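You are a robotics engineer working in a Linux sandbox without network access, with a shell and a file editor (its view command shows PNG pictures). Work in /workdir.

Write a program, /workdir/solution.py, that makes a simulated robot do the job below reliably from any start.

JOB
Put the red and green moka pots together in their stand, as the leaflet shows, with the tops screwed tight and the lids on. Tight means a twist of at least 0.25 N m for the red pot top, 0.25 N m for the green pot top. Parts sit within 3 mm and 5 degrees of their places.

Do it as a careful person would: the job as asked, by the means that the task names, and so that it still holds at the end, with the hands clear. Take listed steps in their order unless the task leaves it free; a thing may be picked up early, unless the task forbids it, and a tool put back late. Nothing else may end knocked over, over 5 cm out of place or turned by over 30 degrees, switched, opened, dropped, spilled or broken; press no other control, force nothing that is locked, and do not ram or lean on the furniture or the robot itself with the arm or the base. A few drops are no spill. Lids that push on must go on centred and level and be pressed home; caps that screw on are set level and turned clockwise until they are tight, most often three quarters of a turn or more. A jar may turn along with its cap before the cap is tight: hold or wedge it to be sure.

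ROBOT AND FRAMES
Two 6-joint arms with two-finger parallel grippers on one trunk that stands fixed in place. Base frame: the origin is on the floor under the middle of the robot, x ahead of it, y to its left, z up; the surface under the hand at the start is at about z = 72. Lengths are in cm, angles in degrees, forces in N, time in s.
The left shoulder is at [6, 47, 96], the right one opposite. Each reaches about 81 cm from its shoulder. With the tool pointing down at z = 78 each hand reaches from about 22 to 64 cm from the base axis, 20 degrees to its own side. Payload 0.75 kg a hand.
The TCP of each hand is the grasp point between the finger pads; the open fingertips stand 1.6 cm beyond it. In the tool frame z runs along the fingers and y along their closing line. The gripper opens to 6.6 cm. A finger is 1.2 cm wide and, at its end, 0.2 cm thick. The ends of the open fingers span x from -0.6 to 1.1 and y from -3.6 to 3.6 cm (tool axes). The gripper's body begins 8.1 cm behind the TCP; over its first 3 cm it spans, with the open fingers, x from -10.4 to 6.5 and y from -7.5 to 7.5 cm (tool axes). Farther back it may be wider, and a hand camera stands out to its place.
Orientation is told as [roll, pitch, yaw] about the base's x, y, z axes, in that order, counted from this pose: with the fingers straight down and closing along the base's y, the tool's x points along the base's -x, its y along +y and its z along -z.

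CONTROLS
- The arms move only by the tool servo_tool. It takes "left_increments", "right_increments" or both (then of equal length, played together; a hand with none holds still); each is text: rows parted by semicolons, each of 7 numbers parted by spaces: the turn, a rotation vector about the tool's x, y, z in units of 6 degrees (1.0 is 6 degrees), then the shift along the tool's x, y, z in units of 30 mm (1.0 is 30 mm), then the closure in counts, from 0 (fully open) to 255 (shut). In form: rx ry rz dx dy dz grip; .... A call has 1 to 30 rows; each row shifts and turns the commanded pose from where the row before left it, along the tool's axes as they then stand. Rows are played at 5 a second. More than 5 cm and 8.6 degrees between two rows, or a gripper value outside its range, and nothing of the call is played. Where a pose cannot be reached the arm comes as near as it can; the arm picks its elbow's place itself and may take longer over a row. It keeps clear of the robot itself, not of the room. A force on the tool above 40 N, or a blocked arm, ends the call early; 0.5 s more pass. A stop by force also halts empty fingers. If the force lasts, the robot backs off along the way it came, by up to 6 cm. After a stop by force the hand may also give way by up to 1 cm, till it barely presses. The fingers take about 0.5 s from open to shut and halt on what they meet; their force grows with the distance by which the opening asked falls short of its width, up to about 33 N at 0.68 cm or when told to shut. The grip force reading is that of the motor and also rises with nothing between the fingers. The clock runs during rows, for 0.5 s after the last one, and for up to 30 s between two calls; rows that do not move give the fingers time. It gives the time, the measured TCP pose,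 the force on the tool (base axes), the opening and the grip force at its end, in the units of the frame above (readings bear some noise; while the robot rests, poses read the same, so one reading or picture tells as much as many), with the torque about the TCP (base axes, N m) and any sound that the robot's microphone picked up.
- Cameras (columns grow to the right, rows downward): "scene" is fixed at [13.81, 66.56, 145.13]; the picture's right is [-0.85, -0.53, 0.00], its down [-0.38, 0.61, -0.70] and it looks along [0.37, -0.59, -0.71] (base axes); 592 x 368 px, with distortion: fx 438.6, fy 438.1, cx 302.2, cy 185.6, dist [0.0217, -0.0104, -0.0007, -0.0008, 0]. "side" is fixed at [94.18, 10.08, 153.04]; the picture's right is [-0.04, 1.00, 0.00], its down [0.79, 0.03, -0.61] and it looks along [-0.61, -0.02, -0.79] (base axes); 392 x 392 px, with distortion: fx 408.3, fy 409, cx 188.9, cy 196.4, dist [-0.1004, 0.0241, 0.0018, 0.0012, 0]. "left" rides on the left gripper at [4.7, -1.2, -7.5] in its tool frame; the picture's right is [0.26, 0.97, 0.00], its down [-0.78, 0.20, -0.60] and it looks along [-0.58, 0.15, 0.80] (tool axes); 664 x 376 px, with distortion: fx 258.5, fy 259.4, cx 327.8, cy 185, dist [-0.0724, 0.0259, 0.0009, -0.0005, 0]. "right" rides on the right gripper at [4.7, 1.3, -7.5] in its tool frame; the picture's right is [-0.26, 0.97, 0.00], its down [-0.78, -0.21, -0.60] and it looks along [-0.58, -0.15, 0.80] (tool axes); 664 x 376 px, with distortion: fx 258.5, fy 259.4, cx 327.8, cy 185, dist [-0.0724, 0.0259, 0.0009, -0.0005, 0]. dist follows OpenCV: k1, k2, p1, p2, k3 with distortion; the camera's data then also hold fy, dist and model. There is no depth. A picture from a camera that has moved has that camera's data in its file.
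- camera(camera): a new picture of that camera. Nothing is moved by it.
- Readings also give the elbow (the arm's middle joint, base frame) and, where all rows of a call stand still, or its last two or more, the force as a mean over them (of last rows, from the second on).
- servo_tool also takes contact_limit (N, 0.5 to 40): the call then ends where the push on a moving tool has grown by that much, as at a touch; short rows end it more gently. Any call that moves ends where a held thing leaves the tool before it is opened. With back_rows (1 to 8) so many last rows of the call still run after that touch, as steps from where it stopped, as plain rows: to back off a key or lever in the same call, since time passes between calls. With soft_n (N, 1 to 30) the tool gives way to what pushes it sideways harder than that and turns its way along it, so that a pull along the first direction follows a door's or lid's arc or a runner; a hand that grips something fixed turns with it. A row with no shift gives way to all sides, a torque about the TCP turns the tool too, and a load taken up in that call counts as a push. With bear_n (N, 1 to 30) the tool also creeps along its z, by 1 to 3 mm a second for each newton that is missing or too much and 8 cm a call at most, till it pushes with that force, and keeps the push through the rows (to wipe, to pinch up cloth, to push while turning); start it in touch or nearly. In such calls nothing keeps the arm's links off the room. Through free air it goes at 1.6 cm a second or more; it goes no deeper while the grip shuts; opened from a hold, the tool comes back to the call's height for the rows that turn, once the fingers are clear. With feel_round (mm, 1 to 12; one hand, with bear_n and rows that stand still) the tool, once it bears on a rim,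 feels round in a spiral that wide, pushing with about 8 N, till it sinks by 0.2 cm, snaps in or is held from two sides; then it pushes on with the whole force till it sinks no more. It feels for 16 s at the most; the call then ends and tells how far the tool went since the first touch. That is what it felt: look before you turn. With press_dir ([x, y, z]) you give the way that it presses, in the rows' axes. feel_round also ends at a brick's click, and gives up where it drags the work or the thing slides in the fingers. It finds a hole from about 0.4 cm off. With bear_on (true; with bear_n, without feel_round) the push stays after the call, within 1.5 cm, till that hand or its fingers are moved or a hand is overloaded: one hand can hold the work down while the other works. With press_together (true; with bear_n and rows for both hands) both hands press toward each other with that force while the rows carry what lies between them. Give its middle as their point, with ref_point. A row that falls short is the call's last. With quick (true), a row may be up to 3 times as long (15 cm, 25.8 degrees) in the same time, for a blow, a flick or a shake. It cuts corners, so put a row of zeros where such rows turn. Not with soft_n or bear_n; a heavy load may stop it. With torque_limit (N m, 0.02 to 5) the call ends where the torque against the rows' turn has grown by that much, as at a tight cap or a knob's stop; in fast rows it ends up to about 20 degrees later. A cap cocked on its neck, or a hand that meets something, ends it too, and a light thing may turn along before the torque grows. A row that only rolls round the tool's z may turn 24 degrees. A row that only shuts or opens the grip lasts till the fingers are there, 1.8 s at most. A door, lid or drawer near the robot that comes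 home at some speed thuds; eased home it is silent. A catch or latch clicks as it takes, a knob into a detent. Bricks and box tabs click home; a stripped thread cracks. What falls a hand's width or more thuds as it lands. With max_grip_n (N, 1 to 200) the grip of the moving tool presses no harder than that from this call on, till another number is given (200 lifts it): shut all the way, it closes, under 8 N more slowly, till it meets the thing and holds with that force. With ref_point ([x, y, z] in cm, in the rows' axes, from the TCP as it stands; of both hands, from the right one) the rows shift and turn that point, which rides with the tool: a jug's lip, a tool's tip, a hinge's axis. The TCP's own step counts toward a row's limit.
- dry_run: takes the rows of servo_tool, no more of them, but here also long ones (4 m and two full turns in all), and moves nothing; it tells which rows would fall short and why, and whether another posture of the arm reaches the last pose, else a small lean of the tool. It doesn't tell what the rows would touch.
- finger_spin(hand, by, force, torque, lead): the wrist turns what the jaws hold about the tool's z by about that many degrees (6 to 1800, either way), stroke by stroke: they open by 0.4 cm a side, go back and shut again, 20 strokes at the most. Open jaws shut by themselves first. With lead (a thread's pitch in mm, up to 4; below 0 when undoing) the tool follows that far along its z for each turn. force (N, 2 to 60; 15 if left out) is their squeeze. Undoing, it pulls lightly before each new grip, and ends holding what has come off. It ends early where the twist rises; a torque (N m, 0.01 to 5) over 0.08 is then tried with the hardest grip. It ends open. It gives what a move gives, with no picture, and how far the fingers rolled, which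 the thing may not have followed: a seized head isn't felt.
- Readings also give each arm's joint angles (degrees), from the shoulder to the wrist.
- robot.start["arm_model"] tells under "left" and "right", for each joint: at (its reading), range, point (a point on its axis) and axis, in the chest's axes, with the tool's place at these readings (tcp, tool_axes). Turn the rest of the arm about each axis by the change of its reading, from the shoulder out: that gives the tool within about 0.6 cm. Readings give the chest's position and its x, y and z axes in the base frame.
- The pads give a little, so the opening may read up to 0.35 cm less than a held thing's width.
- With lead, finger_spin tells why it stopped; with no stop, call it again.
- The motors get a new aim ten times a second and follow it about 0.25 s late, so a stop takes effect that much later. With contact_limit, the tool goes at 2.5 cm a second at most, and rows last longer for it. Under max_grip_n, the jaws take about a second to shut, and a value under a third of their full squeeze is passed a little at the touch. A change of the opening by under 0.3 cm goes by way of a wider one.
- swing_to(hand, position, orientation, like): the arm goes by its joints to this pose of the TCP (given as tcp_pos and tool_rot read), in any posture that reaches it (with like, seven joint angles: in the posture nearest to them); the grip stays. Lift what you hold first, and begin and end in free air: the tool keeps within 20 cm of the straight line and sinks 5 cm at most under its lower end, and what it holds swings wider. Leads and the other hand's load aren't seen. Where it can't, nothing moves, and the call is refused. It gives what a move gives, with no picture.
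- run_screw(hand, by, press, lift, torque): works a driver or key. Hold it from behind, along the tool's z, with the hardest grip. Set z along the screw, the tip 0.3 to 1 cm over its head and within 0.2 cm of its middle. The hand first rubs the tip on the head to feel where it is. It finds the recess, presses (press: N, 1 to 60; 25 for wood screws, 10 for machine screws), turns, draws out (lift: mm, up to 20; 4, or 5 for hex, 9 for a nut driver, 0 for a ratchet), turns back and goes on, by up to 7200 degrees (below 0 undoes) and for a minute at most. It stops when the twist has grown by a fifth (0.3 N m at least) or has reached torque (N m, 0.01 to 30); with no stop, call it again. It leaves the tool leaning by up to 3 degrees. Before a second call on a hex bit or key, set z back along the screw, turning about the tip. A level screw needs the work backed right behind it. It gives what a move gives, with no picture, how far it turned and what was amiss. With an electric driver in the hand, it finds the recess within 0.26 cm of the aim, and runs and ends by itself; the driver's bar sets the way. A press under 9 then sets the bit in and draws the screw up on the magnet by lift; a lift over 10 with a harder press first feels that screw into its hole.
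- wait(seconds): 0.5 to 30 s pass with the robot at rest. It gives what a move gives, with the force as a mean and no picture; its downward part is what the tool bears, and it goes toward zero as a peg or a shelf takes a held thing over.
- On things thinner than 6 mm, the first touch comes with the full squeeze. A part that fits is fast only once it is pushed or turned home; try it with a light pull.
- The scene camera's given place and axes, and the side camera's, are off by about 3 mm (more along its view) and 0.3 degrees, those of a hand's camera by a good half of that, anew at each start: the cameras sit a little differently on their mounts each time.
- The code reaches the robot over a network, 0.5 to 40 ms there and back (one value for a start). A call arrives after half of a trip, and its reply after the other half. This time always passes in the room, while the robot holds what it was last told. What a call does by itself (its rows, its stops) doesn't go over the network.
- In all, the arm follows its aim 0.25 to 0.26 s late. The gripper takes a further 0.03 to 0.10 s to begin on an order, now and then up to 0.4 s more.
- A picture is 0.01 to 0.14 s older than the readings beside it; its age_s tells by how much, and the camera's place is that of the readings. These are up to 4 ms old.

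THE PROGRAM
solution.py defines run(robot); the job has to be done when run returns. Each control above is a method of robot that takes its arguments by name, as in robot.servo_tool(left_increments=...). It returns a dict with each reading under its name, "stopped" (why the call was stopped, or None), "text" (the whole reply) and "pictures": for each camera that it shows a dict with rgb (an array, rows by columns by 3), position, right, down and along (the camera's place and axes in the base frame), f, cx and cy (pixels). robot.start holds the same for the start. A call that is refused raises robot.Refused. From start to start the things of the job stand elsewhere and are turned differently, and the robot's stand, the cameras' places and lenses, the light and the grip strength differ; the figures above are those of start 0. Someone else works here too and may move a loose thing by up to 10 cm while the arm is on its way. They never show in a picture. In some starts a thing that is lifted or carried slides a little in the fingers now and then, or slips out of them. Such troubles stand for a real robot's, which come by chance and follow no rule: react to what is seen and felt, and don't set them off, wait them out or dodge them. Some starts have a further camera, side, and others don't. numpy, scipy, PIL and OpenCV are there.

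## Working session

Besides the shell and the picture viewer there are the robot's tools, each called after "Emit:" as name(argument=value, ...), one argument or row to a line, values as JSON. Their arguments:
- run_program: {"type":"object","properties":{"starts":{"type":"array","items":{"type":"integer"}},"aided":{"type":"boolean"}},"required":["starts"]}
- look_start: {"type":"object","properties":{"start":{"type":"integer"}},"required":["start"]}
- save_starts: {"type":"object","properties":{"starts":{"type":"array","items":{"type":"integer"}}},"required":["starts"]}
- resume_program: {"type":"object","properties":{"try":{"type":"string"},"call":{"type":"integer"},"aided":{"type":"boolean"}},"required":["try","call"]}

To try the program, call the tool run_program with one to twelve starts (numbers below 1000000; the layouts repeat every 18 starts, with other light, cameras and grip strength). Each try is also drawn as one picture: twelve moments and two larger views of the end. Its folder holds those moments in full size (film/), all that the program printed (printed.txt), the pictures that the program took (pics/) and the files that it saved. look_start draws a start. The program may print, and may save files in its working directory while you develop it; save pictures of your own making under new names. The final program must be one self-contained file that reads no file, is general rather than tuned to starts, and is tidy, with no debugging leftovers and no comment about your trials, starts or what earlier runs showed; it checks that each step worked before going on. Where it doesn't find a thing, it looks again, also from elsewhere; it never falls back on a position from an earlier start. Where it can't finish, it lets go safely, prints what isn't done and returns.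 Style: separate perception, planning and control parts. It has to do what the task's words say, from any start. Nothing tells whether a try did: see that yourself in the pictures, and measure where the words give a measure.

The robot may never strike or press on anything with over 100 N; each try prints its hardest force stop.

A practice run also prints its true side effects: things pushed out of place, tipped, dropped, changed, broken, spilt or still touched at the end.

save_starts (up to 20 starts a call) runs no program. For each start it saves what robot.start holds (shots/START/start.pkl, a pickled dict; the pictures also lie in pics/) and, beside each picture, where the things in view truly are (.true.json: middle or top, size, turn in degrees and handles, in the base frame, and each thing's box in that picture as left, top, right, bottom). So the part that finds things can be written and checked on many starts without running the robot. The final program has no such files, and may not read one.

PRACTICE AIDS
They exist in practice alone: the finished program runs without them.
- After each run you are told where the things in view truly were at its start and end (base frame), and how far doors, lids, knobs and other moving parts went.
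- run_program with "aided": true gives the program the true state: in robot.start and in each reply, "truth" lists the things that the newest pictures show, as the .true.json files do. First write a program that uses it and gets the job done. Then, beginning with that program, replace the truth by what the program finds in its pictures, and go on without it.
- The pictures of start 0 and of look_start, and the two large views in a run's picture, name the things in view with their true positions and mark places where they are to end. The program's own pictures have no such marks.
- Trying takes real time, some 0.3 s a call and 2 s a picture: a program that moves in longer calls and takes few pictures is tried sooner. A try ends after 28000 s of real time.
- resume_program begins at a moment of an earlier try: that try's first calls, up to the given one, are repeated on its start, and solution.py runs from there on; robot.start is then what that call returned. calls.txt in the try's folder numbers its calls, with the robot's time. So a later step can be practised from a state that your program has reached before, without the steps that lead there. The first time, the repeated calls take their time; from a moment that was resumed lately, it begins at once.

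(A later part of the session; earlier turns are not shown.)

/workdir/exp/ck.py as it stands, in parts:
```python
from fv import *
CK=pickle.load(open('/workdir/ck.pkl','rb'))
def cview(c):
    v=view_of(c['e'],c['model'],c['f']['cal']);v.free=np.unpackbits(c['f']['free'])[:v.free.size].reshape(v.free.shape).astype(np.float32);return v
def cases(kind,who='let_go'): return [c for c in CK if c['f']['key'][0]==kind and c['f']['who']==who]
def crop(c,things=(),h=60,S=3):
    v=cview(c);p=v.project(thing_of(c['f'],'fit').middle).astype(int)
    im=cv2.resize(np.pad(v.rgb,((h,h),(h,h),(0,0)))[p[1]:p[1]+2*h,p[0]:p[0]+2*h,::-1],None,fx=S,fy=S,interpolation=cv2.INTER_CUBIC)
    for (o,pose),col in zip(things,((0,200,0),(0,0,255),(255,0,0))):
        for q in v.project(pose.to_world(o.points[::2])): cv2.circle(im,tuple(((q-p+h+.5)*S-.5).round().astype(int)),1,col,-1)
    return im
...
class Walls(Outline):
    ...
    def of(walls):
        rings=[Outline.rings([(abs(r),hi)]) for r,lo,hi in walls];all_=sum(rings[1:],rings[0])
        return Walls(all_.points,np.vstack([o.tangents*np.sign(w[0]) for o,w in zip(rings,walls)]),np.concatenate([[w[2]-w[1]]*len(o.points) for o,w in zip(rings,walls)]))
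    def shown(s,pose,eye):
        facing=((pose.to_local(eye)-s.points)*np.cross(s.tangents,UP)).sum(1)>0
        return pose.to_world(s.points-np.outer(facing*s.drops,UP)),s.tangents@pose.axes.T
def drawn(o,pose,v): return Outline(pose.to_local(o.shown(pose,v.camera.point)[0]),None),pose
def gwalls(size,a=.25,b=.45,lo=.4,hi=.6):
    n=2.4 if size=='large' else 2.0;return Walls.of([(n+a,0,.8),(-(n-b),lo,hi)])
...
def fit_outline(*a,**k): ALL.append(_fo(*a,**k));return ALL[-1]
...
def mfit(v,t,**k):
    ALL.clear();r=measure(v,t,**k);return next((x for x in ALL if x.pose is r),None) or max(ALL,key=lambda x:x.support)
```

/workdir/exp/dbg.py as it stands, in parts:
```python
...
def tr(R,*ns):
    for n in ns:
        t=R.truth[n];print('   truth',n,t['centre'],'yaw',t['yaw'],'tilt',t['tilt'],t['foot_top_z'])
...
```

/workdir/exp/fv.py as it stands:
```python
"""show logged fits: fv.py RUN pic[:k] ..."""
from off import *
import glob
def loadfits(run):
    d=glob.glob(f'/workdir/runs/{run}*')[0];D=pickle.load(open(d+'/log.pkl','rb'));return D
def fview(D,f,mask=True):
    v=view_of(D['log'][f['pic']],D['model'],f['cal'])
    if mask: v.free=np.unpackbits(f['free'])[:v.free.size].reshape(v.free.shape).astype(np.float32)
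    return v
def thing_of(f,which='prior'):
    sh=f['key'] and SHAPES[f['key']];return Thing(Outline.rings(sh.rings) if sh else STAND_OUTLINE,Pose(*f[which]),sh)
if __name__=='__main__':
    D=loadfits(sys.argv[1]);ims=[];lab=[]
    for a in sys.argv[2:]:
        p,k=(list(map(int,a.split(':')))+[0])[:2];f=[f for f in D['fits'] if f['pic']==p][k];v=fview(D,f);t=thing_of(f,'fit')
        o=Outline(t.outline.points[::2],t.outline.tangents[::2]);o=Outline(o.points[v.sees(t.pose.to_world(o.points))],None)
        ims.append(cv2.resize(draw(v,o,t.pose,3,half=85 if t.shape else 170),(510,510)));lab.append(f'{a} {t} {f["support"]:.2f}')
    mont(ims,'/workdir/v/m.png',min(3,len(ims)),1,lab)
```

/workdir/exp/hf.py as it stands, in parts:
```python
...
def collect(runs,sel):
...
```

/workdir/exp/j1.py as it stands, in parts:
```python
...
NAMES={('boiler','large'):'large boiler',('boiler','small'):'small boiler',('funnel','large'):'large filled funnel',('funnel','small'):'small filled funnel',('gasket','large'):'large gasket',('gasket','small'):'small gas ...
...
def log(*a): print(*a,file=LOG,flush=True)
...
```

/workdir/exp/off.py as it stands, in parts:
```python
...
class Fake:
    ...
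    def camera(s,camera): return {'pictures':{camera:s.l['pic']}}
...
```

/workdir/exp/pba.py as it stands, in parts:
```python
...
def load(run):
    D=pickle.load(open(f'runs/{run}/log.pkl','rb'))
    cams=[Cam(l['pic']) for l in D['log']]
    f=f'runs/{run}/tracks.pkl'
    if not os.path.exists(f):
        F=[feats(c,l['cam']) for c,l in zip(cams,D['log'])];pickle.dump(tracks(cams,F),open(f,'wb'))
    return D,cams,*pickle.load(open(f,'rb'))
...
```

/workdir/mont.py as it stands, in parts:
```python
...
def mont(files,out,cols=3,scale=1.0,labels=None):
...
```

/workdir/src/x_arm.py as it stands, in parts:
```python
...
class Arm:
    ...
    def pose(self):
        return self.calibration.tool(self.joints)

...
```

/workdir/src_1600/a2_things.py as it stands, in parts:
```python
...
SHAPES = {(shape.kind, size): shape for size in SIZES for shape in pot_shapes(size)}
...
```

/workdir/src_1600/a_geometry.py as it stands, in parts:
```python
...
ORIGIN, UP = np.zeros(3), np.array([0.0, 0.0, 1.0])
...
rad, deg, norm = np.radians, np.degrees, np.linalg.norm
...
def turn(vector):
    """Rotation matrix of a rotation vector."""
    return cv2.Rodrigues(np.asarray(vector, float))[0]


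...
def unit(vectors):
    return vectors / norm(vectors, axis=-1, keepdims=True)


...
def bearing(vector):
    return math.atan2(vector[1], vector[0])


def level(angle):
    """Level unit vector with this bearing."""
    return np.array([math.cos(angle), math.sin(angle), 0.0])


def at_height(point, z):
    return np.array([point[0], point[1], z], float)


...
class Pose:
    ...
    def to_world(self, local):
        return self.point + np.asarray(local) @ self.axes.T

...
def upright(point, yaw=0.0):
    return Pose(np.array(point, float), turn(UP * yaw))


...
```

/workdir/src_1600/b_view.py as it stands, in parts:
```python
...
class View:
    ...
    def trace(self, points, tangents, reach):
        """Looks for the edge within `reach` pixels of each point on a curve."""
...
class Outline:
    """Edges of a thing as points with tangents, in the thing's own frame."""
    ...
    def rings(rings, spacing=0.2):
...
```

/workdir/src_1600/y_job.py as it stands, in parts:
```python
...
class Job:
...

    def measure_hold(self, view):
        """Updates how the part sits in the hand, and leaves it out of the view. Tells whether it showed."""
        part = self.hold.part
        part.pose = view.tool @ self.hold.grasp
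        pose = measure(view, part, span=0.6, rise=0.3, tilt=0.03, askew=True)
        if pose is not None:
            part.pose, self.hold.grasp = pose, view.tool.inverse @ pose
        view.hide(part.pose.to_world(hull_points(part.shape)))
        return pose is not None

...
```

View /workdir/v/m.png

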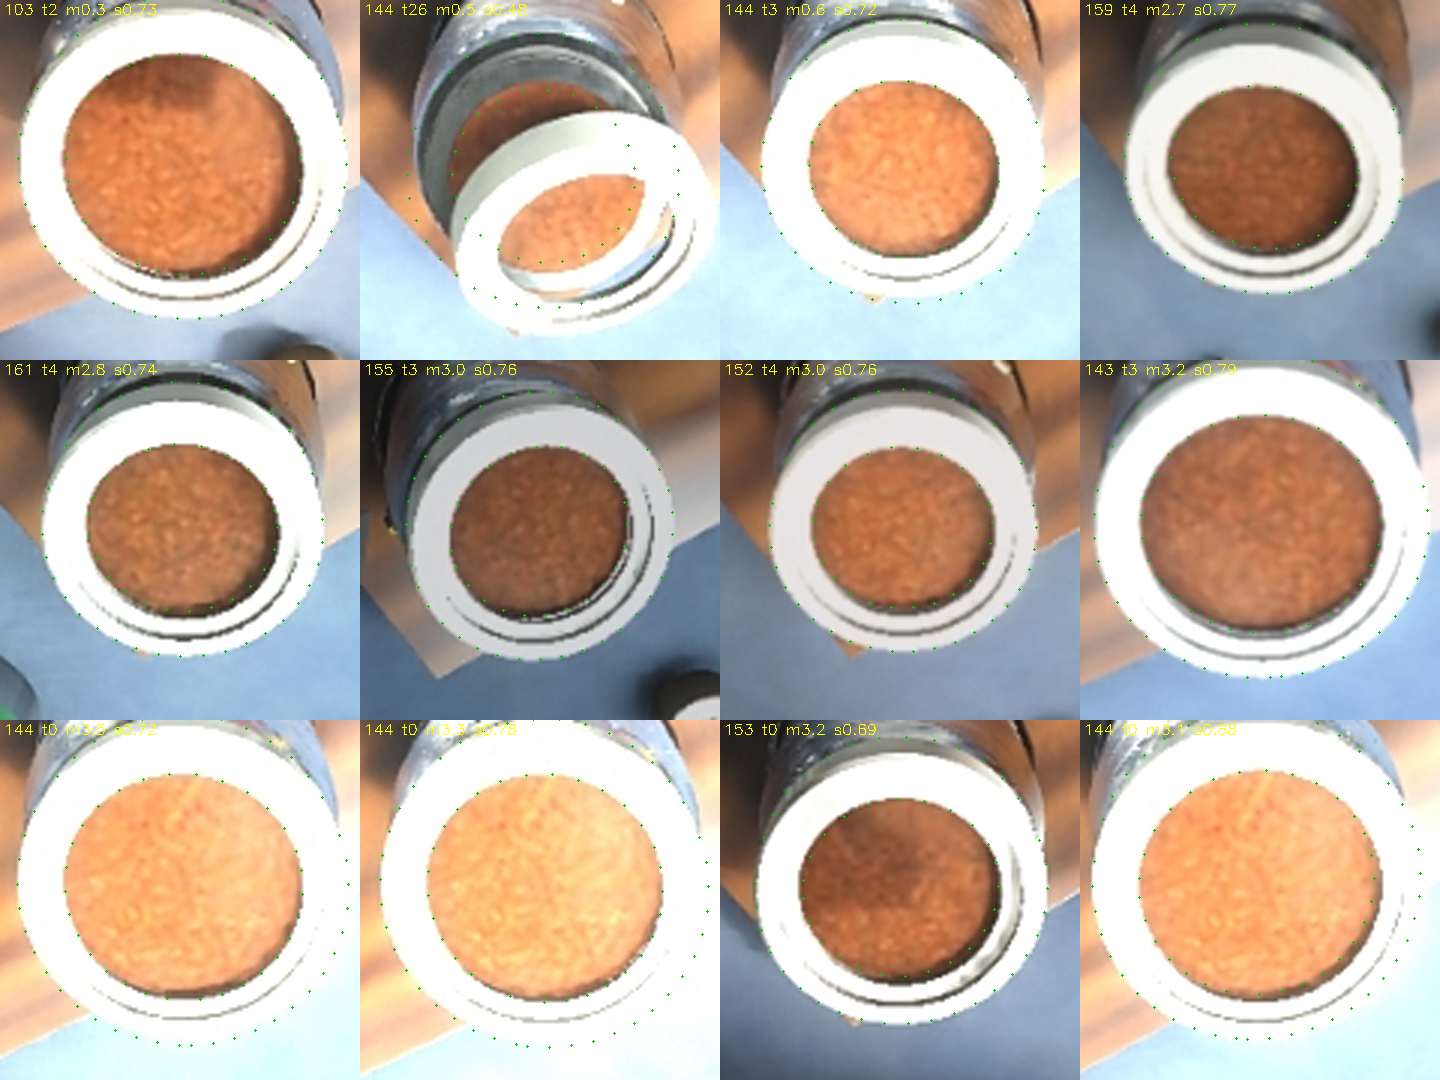

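```bash
cd /workdir/exp; cat > ck3.py <<'E'
from ck import *
R=[[],[]]
for c in cases('gasket'):
    if c['t']['tilt']>0: continue
    t=thing_of(c['f'],'fit');o=gwalls(t.shape.size);v=cview(c)
    f=fit_outline([v],o,upright(t.pose.point),[1,1,.3,.002,.002,1e-3]);P,Tg=o.shown(f.pose,v.camera.point);tr=v.trace(P,Tg,2.5)
    L=P-f.pose.point;r=norm(L[:,:2],axis=1);a=deg((np.arctan2(L[:,1],L[:,0])-bearing(v.camera.point-f.pose.point)+np.pi)%(2*np.pi)-np.pi)
    dr=tr.offset/(tr.slope[:,:2]*L[:,:2]/r[:,None]).sum(1);ok=tr.visible
    for k,m in enumerate((r>r.mean(),r<r.mean())): R[k].append(np.c_[a,dr,tr.strength][m&ok])
for k in (0,1):
    A=np.vstack(R[k])
    for a in range(-180,180,20):
        B=A[(A[:,0]>=a)&(A[:,0]<a+20)];print(k,a+10,(np.percentile(B[:,1],[10,25,50,75,90])*100).round(1),'strength',np.percentile(B[:,2],[10,50]))
E
python3 ck3.py
```

```text
0 -170 [-1.7 -0.6  0.5  1.7  2.9] strength [0.11 0.19]
0 -150 [-1.7 -0.9  0.   0.9  1.5] strength [0.1  0.17]
0 -130 [-1.5 -0.8 -0.   0.8  1.4] strength [0.09 0.16]
0 -110 [-1.  -0.5  0.3  1.   1.6] strength [0.08 0.16]
0 -90 [-1.3 -0.7  0.2  1.2  2.1] strength [0.05 0.14]
0 -70 [-1.8 -0.9  0.   1.   2. ] strength [0.05 0.17]
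0 -50 [-3.1 -1.6 -0.6  0.   0.7] strength [0.17 0.27]
0 -30 [-9.2 -2.4 -0.8  0.1  2.4] strength [0.05 0.21]
0 -10 [-3.7 -2.6 -1.3  0.6  5.3] strength [0.04 0.11]
0 10 [-3.3 -2.2 -1.   0.2  4. ] strength [0.05 0.12]
0 30 [-3.1 -2.  -0.8  0.4  4.3] strength [0.08 0.14]
0 50 [-5.7 -2.  -0.1  1.1  3.4] strength [0.1  0.18]
0 70 [-6.6 -4.2 -1.7 -0.2  1. ] strength [0.2  0.29]
0 90 [-5.7 -3.8 -2.1 -0.5  0.3] strength [0.18 0.27]
0 110 [-3.  -1.8 -0.7  0.2  0.9] strength [0.15 0.25]
0 130 [-1.4 -0.5  0.3  1.1  1.8] strength [0.13 0.23]
0 150 [-1.3 -0.4  0.6  1.5  2.4] strength [0.12 0.21]
0 170 [-1.2 -0.2  1.   1.9  2.8] strength [0.12 0.2 ]
1 -170 [-6.6 -0.3 12.3 14.3 15.3] strength [0.07 0.35]
1 -150 [-1.5 10.4 12.3 13.8 14.8] strength [0.12 0.4 ]
1 -130 [ 7.6  9.3 10.9 12.1 13.2] strength [0.31 0.41]
1 -110 [ 5.1  6.2  7.6  9.1 10.1] strength [0.33 0.4 ]
1 -90 [1.5 2.6 4.3 5.5 6.6] strength [0.31 0.41]
1 -70 [-0.1  0.5  1.5  2.4  3.4] strength [0.26 0.37]
1 -50 [-0.5  0.1  0.8  1.3  1.9] strength [0.24 0.34]
1 -30 [-0.7 -0.2  0.4  1.   1.5] strength [0.22 0.31]
1 -10 [-0.8 -0.4  0.3  1.   1.9] strength [0.21 0.31]
1 10 [-0.9 -0.1  0.6  1.7  2.5] strength [0.23 0.31]
1 30 [-0.   0.4  1.1  1.9  2.7] strength [0.23 0.32]
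1 50 [0.4 1.  1.7 2.4 3. ] strength [0.22 0.32]
1 70 [0.8 1.6 2.6 3.6 4.3] strength [0.23 0.32]
1 90 [1.6 2.8 3.6 5.  6.2] strength [0.25 0.33]
1 110 [2.8 4.1 5.2 6.5 7.7] strength [0.23 0.31]
1 130 [ 4.7  6.3  7.9 10.4 12.4] strength [0.22 0.29]
1 150 [ 3.   9.3 12.8 14.2 15.2] strength [0.05 0.3 ]
1 170 [-2.4  2.5 12.8 14.5 15.6] strength [0.05 0.32]
```

```bash
cd /workdir/exp; cat > ck2.py <<'E'
from ck import *
def model(size,k):
    n=2.4 if size=='large' else 2.0
    return Walls.of({0:[(n+.25,0,.8),(n-.44,.6,.6)],1:[(n+.25,0.03,.8),(n-.43,.6,.6)],2:[(n+.25,.8,.8),(n-.44,.6,.6)],3:[(n-.44,.6,.6)]}[k])
C=cases('gasket');V=[cview(c) for c in C]
for k,ask in((0,0),(0,1),(1,1),(2,1),(3,0)):
  rows=[]
  for c,v in zip(C,V):
    t=thing_of(c['f']);t.outline=model(t.shape.size,k);f=mfit(v,t,rise=.3,tilt=.08,askew=ask)
    rows.append((c['t']['tilt'],float(deg(f.pose.tilt)),c,drawn(t.outline,f.pose,v),f.support))
  print(k,ask,'flat',np.sort([r[1] for r in rows if r[0]<=1])[-14:].round(1),'support',np.percentile([r[4] for r in rows if r[0]<=1],[0,10,50,90]))
  print('  cocked',[(r[0],round(r[1],1),round(float(r[4]),2)) for r in sorted(rows,key=lambda r:r[1]) if r[0]>1][:14])
E
python3 ck2.py
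```

```text
0 0 flat [1.3 1.3 1.4 1.4 1.5 1.5 1.5 1.6 1.6 1.6 1.6 1.7 1.7 2. ] support [0.76 0.82 0.9  0.97]
  cocked [(5, 0.9, 0.64), (26, 1.1, 0.52), (2, 1.1, 0.88), (3, 2.0, 0.89), (3, 2.7, 0.92), (3, 2.8, 0.87), (4, 2.9, 0.9), (4, 3.1, 0.96), (4, 3.2, 0.88), (6, 3.3, 0.67), (6, 3.4, 0.73), (4, 3.5, 0.87), (6, 3.6, 0.82), (3, 3.8, 0.89)]
0 1 flat [1.3 1.3 1.4 1.4 1.5 1.5 1.5 1.6 1.6 1.6 1.6 1.7 1.7 2. ] support [0.76 0.82 0.9  0.97]
  cocked [(26, 1.1, 0.52), (2, 1.1, 0.88), (3, 2.0, 0.89), (3, 2.7, 0.92), (90, 2.7, 0.59), (3, 2.8, 0.87), (4, 2.9, 0.9), (4, 3.1, 0.96), (4, 3.2, 0.88), (6, 3.4, 0.73), (4, 3.5, 0.87), (6, 3.6, 0.82), (3, 3.8, 0.89), (5, 4.0, 0.83)]
1 1 flat [1.1 1.1 1.1 1.2 1.2 1.2 1.3 1.3 1.3 1.3 1.3 1.4 1.4 1.5] support [0.76 0.84 0.91 0.97]
  cocked [(2, 1.5, 0.91), (26, 1.6, 0.5), (90, 2.3, 0.59), (3, 2.7, 0.9), (3, 2.7, 0.92), (3, 2.7, 0.92), (4, 3.4, 0.94), (4, 3.4, 0.87), (4, 3.5, 0.98), (4, 3.8, 0.9), (3, 3.8, 0.89), (7, 3.9, 0.8), (5, 4.3, 0.81), (5, 4.4, 0.88)]
2 1 flat [1.7 1.7 1.7 1.9 1.9 2.3 2.4 2.6 2.6 2.8 2.9 2.9 3.  3. ] support [0.72 0.78 0.87 0.92]
  cocked [(2, 1.3, 0.83), (3, 2.2, 0.87), (4, 2.8, 0.81), (3, 2.9, 0.8), (6, 3.1, 0.76), (4, 3.3, 0.88), (4, 3.4, 0.92), (3, 3.4, 0.91), (90, 3.4, 0.59), (5, 3.6, 0.78), (4, 3.7, 0.83), (5, 3.9, 0.71), (6, 3.9, 0.72), (3, 3.9, 0.97)]
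3 0 flat [1.8 1.9 1.9 1.9 2.  2.  2.  2.  2.1 2.1 2.2 2.2 2.3 2.4] support [0.84 0.92 0.98 1.  ]
  cocked [(26, 1.3, 0.51), (2, 1.4, 0.85), (3, 1.7, 1.0), (3, 1.8, 1.0), (90, 1.9, 1.0), (4, 1.9, 0.92), (3, 2.0, 0.95), (5, 2.0, 0.94), (4, 2.0, 0.88), (6, 2.3, 0.9), (5, 2.5, 0.92), (8, 2.7, 0.78), (6, 2.7, 0.92), (4, 2.9, 0.96)]
```

```bash
cd /workdir/exp; cat > ck4.py <<'E'
from ck import *
C=cases('plate');rows=[]
for c in C:
    v=cview(c);t=thing_of(c['f']);n=t.shape.radius+.15
    g=replace(t,outline=Walls.of([(n+.25,-.57,.2)]),pose=upright(t.pose.point));fg=mfit(v,g,rise=.2)
    p=replace(t,outline=Walls.of([(n-.15,.15,.15),(.55,1.2,1.2)]),pose=fg.pose)
    fits=[fit_outline([v],p.outline,fg.pose,[.1,.1,.02,.005,.005,1e-3],(2,1.5,1.5))]
    for tl in(4,8):
      for a in range(0,360,45):
        u=level(rad(a));P=Pose(fg.pose.point+u*(.06+.04*tl)+UP*n*rad(tl),turn(np.cross(u,UP)*rad(tl)))
        fits.append(fit_outline([v],p.outline,P,[.15,.15,.05,.03,.03,1e-3],(3,2,1.5,1.5)))
    b=max(fits[1:],key=lambda f:f.support)
    rows.append((c['t']['tilt'],c['g']['tilt'],fg.support,fits[0].support,norm((fits[0].pose.point-fg.pose.point)[:2]),b.support,deg(b.pose.tilt),norm((b.pose.point-fg.pose.point)[:2]),c,[drawn(g.outline,fg.pose,v),drawn(p.outline,b.pose,v)]))
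rows.sort(key=lambda r:-r[0])
for r in rows:
    if r[0]>1: print(r[8]['run'][-3:],'t%d g%d gsup %.2f flat %.2f off %.2f | best %.2f tilt %.1f off %.2f'%r[:8])
F=np.array([r[2:8] for r in rows if r[0]<=1]);print(len(F));print(np.percentile(F,[0,2,10,50,90,98,100],axis=0));print(np.sort(F[:,3]-F[:,1])[-15:])
sel=[r for r in rows if 2<r[0]<6][:8]+sorted([r for r in rows if r[0]<=1],key=lambda r:r[3])[:8]
mont([crop(r[8],r[9]) for r in sel],'/workdir/v/m.png',4,1,['%s t%d f%.2f b%.2f m%.1f'%(r[8]['run'][-3:],r[0],r[3],r[5],r[6]) for r in sel])
E
python3 ck4.py
```

```text
155 t21 g11 gsup 0.59 flat 0.26 off 0.06 | best 0.56 tilt 4.3 off 0.28
143 t11 g0 gsup 0.61 flat 0.21 off 0.03 | best 0.36 tilt 4.1 off 0.28
152 t10 g0 gsup 0.73 flat 0.30 off 0.04 | best 0.41 tilt 4.4 off 0.23
152 t10 g6 gsup 0.89 flat 0.44 off 0.01 | best 0.63 tilt 3.8 off 0.17
153 t10 g6 gsup 0.64 flat 0.35 off 0.08 | best 0.54 tilt 7.4 off 0.30
153 t10 g0 gsup 0.73 flat 0.34 off 0.02 | best 0.68 tilt 10.0 off 0.44
156 t9 g0 gsup 0.62 flat 0.19 off 0.00 | best 0.46 tilt 4.0 off 0.27
143 t8 g0 gsup 0.76 flat 0.24 off 0.02 | best 0.46 tilt 7.7 off 0.37
155 t8 g0 gsup 0.58 flat 0.27 off 0.04 | best 0.46 tilt 7.8 off 0.42
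156 t8 g0 gsup 0.44 flat 0.25 off 0.05 | best 0.41 tilt 4.4 off 0.18
143 t7 g0 gsup 0.74 flat 0.42 off 0.03 | best 0.49 tilt 8.2 off 0.34
143 t7 g0 gsup 0.79 flat 0.35 off 0.04 | best 0.50 tilt 8.1 off 0.43
143 t7 g0 gsup 0.87 flat 0.44 off 0.04 | best 0.52 tilt 3.4 off 0.27
155 t6 g0 gsup 0.84 flat 0.24 off 0.04 | best 0.56 tilt 4.7 off 0.27
159 t6 g0 gsup 0.85 flat 0.56 off 0.05 | best 0.57 tilt 2.9 off 0.09
159 t5 g0 gsup 0.89 flat 0.37 off 0.04 | best 0.57 tilt 4.0 off 0.21
152 t5 g6 gsup 0.84 flat 0.34 off 0.05 | best 0.77 tilt 3.5 off 0.25
152 t5 g0 gsup 0.94 flat 0.37 off 0.03 | best 0.63 tilt 3.7 off 0.23
155 t5 g0 gsup 0.70 flat 0.35 off 0.06 | best 0.63 tilt 7.6 off 0.27
156 t5 g5 gsup 0.79 flat 0.36 off 0.05 | best 0.56 tilt 4.2 off 0.24
152 t4 g0 gsup 0.97 flat 0.37 off 0.01 | best 0.73 tilt 2.0 off 0.20
153 t4 g0 gsup 0.83 flat 0.64 off 0.05 | best 0.68 tilt 3.3 off 0.18
153 t4 g0 gsup 0.85 flat 0.52 off 0.04 | best 0.67 tilt 4.4 off 0.20
156 t4 g0 gsup 0.87 flat 0.42 off 0.05 | best 0.47 tilt 1.9 off 0.15
159 t4 g0 gsup 0.79 flat 0.49 off 0.05 | best 0.53 tilt 1.8 off 0.14
159 t4 g0 gsup 0.85 flat 0.47 off 0.06 | best 0.65 tilt 3.8 off 0.20
143 t3 g0 gsup 0.81 flat 0.42 off 0.05 | best 0.57 tilt 5.8 off 0.19
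143 t3 g0 gsup 0.96 flat 0.46 off 0.05 | best 0.58 tilt 3.5 off 0.18
152 t3 g0 gsup 0.87 flat 0.31 off 0.06 | best 0.68 tilt 3.1 off 0.19
152 t3 g0 gsup 0.93 flat 0.44 off 0.02 | best 0.68 tilt 2.3 off 0.20
155 t3 g0 gsup 0.93 flat 0.43 off 0.03 | best 0.60 tilt 3.3 off 0.26
143 t2 g0 gsup 0.79 flat 0.49 off 0.05 | best 0.56 tilt 4.1 off 0.10
143 t2 g0 gsup 0.90 flat 0.81 off 0.06 | best 0.72 tilt 3.0 off 0.11
152 t2 g0 gsup 0.97 flat 0.36 off 0.06 | best 0.61 tilt 3.1 off 0.14
155 t2 g0 gsup 0.64 flat 0.51 off 0.08 | best 0.73 tilt 4.1 off 0.09
125
[[0.58 0.4  0.   0.38 1.62 0.02]
 [0.61 0.44 0.01 0.49 1.79 0.05]
 [0.69 0.48 0.01 0.56 2.22 0.07]
 [0.87 0.61 0.04 0.67 3.15 0.1 ]
 [0.96 0.78 0.07 0.79 4.16 0.15]
 [1.   0.84 0.08 0.81 5.11 0.2 ]
 [1.   0.91 0.08 0.92 8.17 0.28]]
[0.13 0.14 0.14 0.14 0.16 0.17 0.18 0.19 0.2  0.21 0.23 0.25 0.28 0.29 0.34]
```

View /workdir/v/m.png

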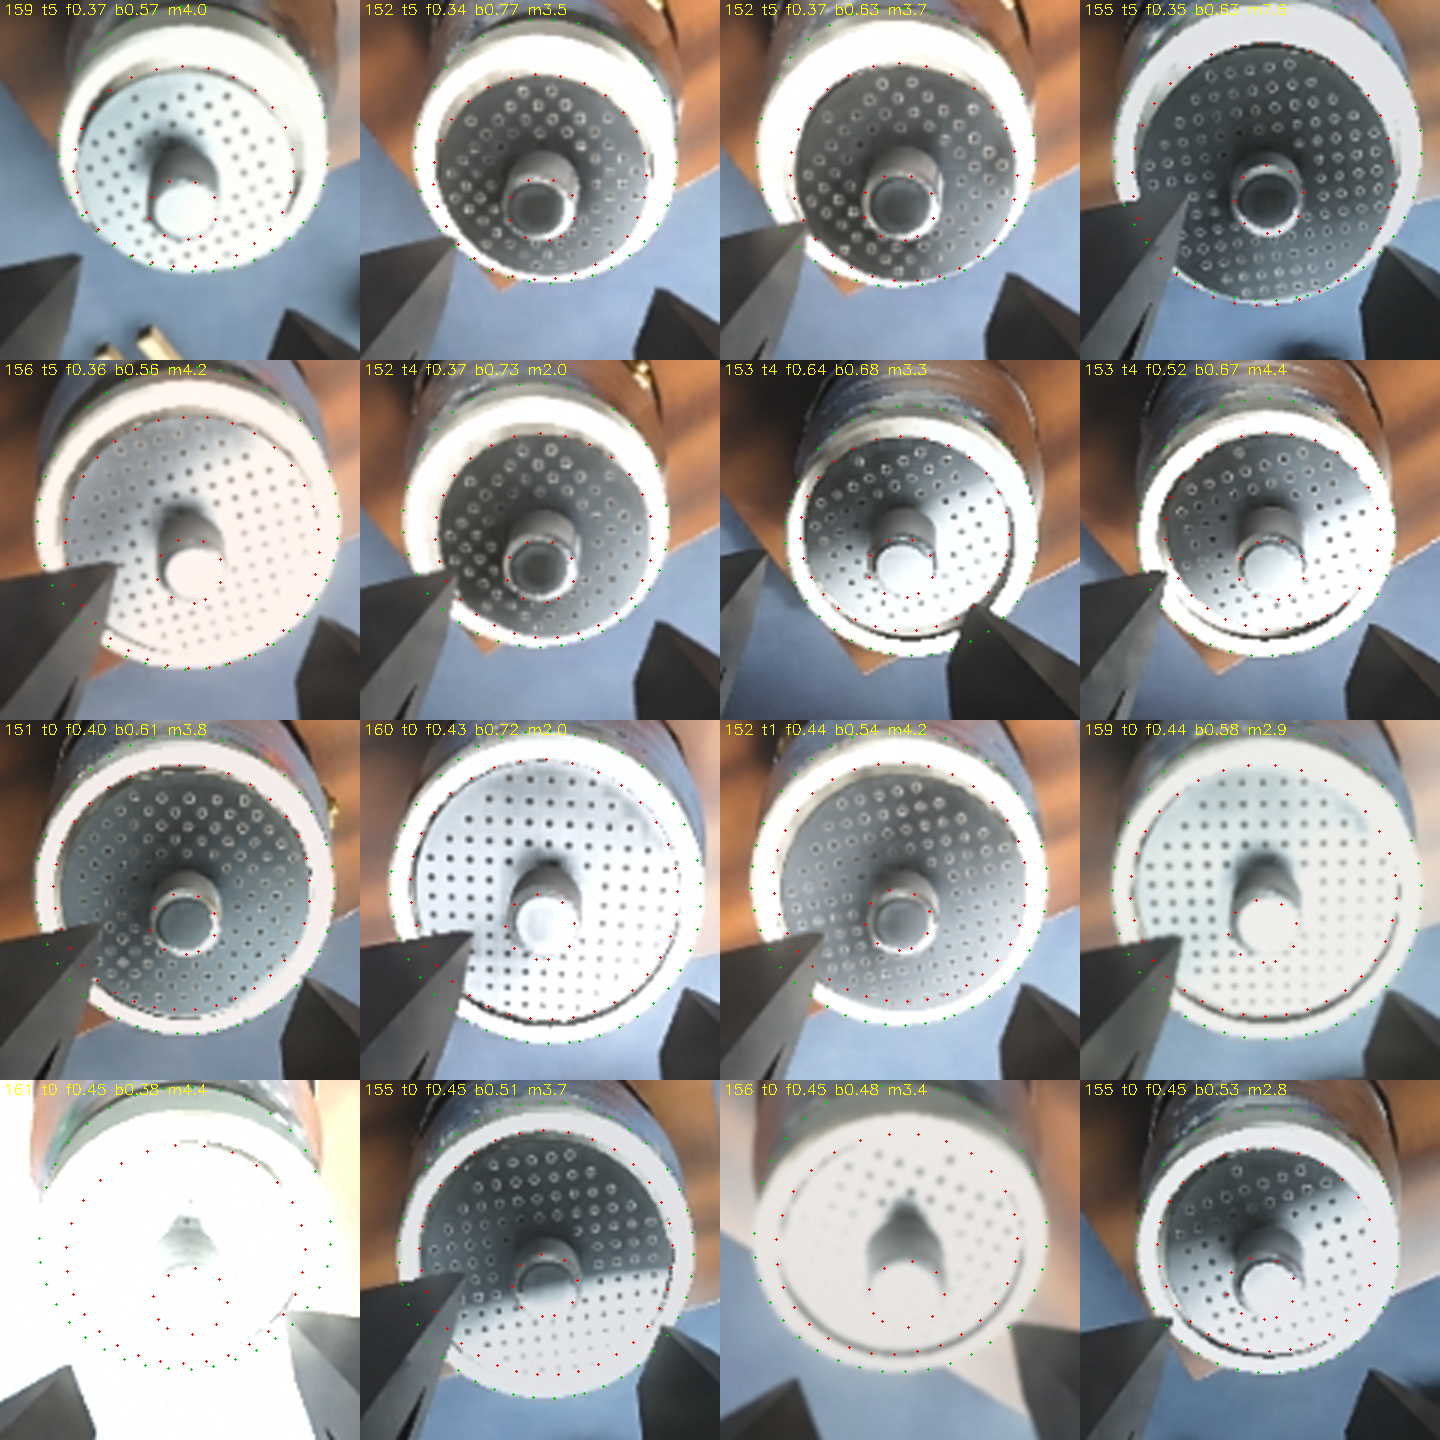

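```bash
cd /workdir/exp; cat > ck5.py <<'E'
from ck import *
C=cases('plate');V=[cview(c) for c in C];Gs=[]
for c,v in zip(C,V):
    t=thing_of(c['f']);n=t.shape.radius+.15
    Gs.append(mfit(v,replace(t,outline=Walls.of([(n+.25,-.57,.2)]),pose=upright(t.pose.point)),rise=.2))
tt=np.array([c['t']['tilt'] for c in C])
for name,W in dict(ring=lambda n:[(n-.15,.15,.15)],knob=lambda n:[(n-.15,.15,.15),(.55,1.2,1.2)],knob2=lambda n:[(n-.15,.15,.15),(.55,1.1,1.1)],knob3=lambda n:[(n-.15,.15,.15),(.55,.15,1.12),(.5,1.18,1.18)],knob4=lambda n:[(n-.15,.15,.15),(.55,.15,1.12)]).items():
    R=[]
    for c,v,g in zip(C,V,Gs):
        t=thing_of(c['f']);n=t.shape.radius+.15;o=Walls.of(W(n))
        f=mfit(v,replace(t,outline=o,pose=g.pose),span=.8,rise=.02);f0=fit_outline([v],o,g.pose,[.1,.1,.02,.005,.005,1e-3],(2,1.5,1.5))
        R.append((norm((f.pose.point-g.pose.point)[:2]),f.support,f0.support))
    R=np.array(R);print(name,'flat off',np.sort(R[tt<=1,0])[-12:],'sup',np.sort(R[tt<=1,1])[:5],'sup0',np.sort(R[tt<=1,2])[:8])
    print('   cocked',' '.join('t%d:%.2f/%.2f/%.2f'%(tt[i],*R[i]) for i in np.argsort(R[:,0]) if tt[i]>2)[:330])
E
python3 ck5.py
```

```text
ring flat off [0.1  0.1  0.1  0.1  0.11 0.11 0.11 0.12 0.13 0.14 0.14 0.14] sup [0.47 0.47 0.5  0.51 0.52] sup0 [0.35 0.41 0.42 0.45 0.45 0.45 0.45 0.49]
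   cocked t4:0.04/0.58/0.60 t7:0.05/0.45/0.35 t3:0.05/0.56/0.58 t4:0.05/0.51/0.53 t6:0.05/0.61/0.59 t7:0.06/0.47/0.53 t5:0.06/0.44/0.37 t3:0.07/0.48/0.43 t4:0.07/0.68/0.67 t4:0.11/0.54/0.54 t4:0.12/0.79/0.61 t5:0.15/0.48/0.37 t8:0.15/0.36/0.24 t3:0.18/0.51/0.49 t3:0.21/0.97/0.26 t3:0.22/0.77/0.36 t10:0.22/0.63/0.39 t4:0.23/0.82/0.34 t5:0.
knob flat off [0.1  0.11 0.11 0.12 0.12 0.13 0.13 0.14 0.14 0.14 0.15 0.16] sup [0.43 0.44 0.45 0.47 0.47] sup0 [0.4  0.43 0.44 0.44 0.45 0.45 0.45 0.45]
   cocked t4:0.04/0.55/0.52 t3:0.05/0.43/0.43 t10:0.05/0.31/0.30 t5:0.06/0.41/0.36 t6:0.06/0.57/0.56 t4:0.06/0.54/0.42 t4:0.11/0.53/0.47 t4:0.12/0.72/0.64 t8:0.15/0.43/0.25 t4:0.18/0.53/0.49 t3:0.18/0.51/0.42 t3:0.19/0.51/0.46 t3:0.21/0.89/0.31 t3:0.22/0.75/0.44 t10:0.22/0.57/0.44 t4:0.22/0.75/0.37 t10:0.25/0.51/0.35 t5:0.26/0.76/0.34 t7:
knob2 flat off [0.11 0.11 0.11 0.11 0.12 0.13 0.13 0.14 0.14 0.15 0.15 0.15] sup [0.39 0.44 0.45 0.45 0.51] sup0 [0.37 0.39 0.42 0.43 0.44 0.44 0.45 0.46]
   cocked t4:0.04/0.58/0.58 t3:0.05/0.48/0.53 t6:0.06/0.57/0.54 t4:0.08/0.64/0.63 t4:0.10/0.55/0.51 t4:0.12/0.70/0.55 t5:0.14/0.42/0.38 t3:0.17/0.42/0.38 t10:0.19/0.41/0.41 t4:0.20/0.54/0.52 t3:0.21/0.88/0.27 t10:0.22/0.54/0.37 t3:0.22/0.78/0.34 t4:0.23/0.79/0.34 t5:0.26/0.74/0.27 t10:0.26/0.53/0.25 t7:0.27/0.58/0.42 t3:0.28/0.47/0.43 t5:
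knob3 flat off [0.11 0.11 0.11 0.12 0.13 0.13 0.13 0.13 0.14 0.16 0.16 1.14] sup [0.43 0.45 0.46 0.46 0.46] sup0 [0.33 0.38 0.39 0.39 0.41 0.42 0.42 0.42]
   cocked t4:0.04/0.57/0.56 t5:0.05/0.35/0.38 t6:0.05/0.51/0.50 t3:0.05/0.51/0.54 t4:0.05/0.47/0.46 t4:0.08/0.59/0.46 t4:0.12/0.62/0.53 t4:0.13/0.57/0.43 t3:0.18/0.51/0.31 t5:0.20/0.42/0.35 t10:0.21/0.52/0.49 t3:0.21/0.80/0.29 t3:0.22/0.66/0.38 t4:0.23/0.70/0.38 t7:0.25/0.54/0.43 t5:0.25/0.65/0.30 t10:0.27/0.49/0.27 t3:0.28/0.41/0.44 t5:0
knob4 flat off [0.1  0.1  0.1  0.11 0.11 0.11 0.13 0.13 0.13 0.14 0.14 0.15] sup [0.42 0.43 0.44 0.46 0.48] sup0 [0.26 0.42 0.42 0.42 0.43 0.43 0.43 0.45]
   cocked t4:0.04/0.55/0.55 t5:0.05/0.41/0.39 t4:0.05/0.50/0.51 t3:0.05/0.52/0.52 t6:0.06/0.54/0.56 t3:0.08/0.43/0.39 t4:0.08/0.64/0.66 t4:0.11/0.50/0.42 t4:0.12/0.67/0.57 t3:0.18/0.47/0.41 t10:0.19/0.41/0.32 t5:0.21/0.49/0.35 t3:0.21/0.86/0.31 t10:0.21/0.54/0.40 t3:0.22/0.72/0.32 t4:0.23/0.75/0.36 t5:0.25/0.67/0.27 t10:0.25/0.48/0.28 t7:
```

```bash
cd /workdir/exp; cat > mklu.py <<'E'
"""collect the line-up views of gaskets and plates"""
from fv import *
import gc
out=[]
for d in sorted(glob.glob('/workdir/runs/03[136789]_*')):
    try: D=pickle.load(open(d+'/log.pkl','rb'))
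    except Exception: continue
    for f,b in zip(D['fits'],D['fits'][1:]):
        if f['key'] and f['key'][0] in('gasket','plate') and f['who']=='measure_hold' and b['who']=='measure_base' and b['pic']==f['pic']:
            e=D['log'][f['pic']];T=e['truth']
            out.append(dict(run=d[-12:],f=f,fb=b,e=dict(e,truth=None),model=D['model'],t=T[NAMES[f['key']]],b=T[NAMES[b['key']]]))
    del D;gc.collect()
pickle.dump(out,open('/workdir/lu.pkl','wb'));print(len(out))
E
python3 mklu.py; sed -i "s#open('/workdir/ck.pkl','rb')#open('/workdir/%s.pkl'%('lu' if 'lu' in sys.argv[0] else 'ck'),'rb')#" ck.py; cat > lu1.py <<'E'
from ck import *
def outl(key,k):
    n=2.4 if key[1]=='large' else 2.0;s=SHAPES[key]
    if key[0]=='gasket' and k>=1: return Walls.of([(n+.25,0.03,.8),(n-.43,.6,.6)])
    if key[0]=='plate' and k==2: return Walls.of([(n-.15,0.02,.15)])
    if key[0]=='funnel' and k==2: return Walls.of([(n+.035,s.height,s.height),(n-.36,s.height-.05,s.height-.05)])
    return Outline.rings(s.rings)
for kind in('gasket','plate'):
  C=[c for c in cases(kind,'measure_hold') if c['b']['tilt']<=1]
  for k in (0,1,2):
    E=[]
    for c in C:
        v=cview(c);t=thing_of(c['f']);t.outline=outl(c['f']['key'],k);f=mfit(v,t,**c['f'].get('kw',dict(span=.6,rise=.3,tilt=.03,askew=True)))
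        v=cview(dict(c,f=c['fb']));b=thing_of(c['fb']);b.outline=outl(c['fb']['key'],k);g=mfit(v,b)
        e=(f.pose.to_world([0,0,t.shape.height/2])-np.array(c['t']['centre']))-(g.pose.to_world([0,0,b.shape.height/2])-np.array(c['b']['centre']))
        u=unit(at_height(f.pose.point-v.camera.point,0));w=np.cross(UP,u)
        E.append((e@u,e@w,e[2],deg(f.pose.tilt)-c['t']['tilt'],f.support,g.support))
    E=np.array(E);print(kind,k,len(E),'median',np.median(E,0).round(3).tolist(),'sd',(np.subtract(*np.percentile(E,[84,16],axis=0))/2).round(3).tolist(),'|e|',np.percentile(norm(E[:,:2],axis=1),[50,80,95]).round(3).tolist())
E
python3 lu1.py
```

```text
369
gasket 0 204 median [-0.034, -0.011, 0.051, -0.068, 0.718, 0.737] sd [0.073, 0.049, 0.086, 0.741, 0.051, 0.094] |e| [0.072, 0.117, 0.184]
gasket 1 204 median [-0.025, -0.005, 0.072, -0.006, 0.783, 0.737] sd [0.06, 0.049, 0.07, 0.552, 0.057, 0.094] |e| [0.066, 0.104, 0.14]
gasket 2 204 median [-0.032, -0.012, 0.069, -0.006, 0.783, 0.695] sd [0.059, 0.05, 0.074, 0.552, 0.057, 0.095] |e| [0.066, 0.106, 0.146]
plate 0 144 median [0.057, -0.014, 0.0, 0.149, 0.857, 0.701] sd [0.08, 0.043, 0.07, 0.769, 0.076, 0.059] |e| [0.082, 0.134, 0.18]
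plate 1 144 median [0.077, -0.001, -0.042, 0.149, 0.857, 0.899] sd [0.082, 0.046, 0.07, 0.769, 0.076, 0.047] |e| [0.097, 0.152, 0.203]
plate 2 144 median [0.097, 0.003, -0.037, 0.325, 0.855, 0.899] sd [0.088, 0.047, 0.069, 1.022, 0.082, 0.047] |e| [0.112, 0.191, 0.252]
```

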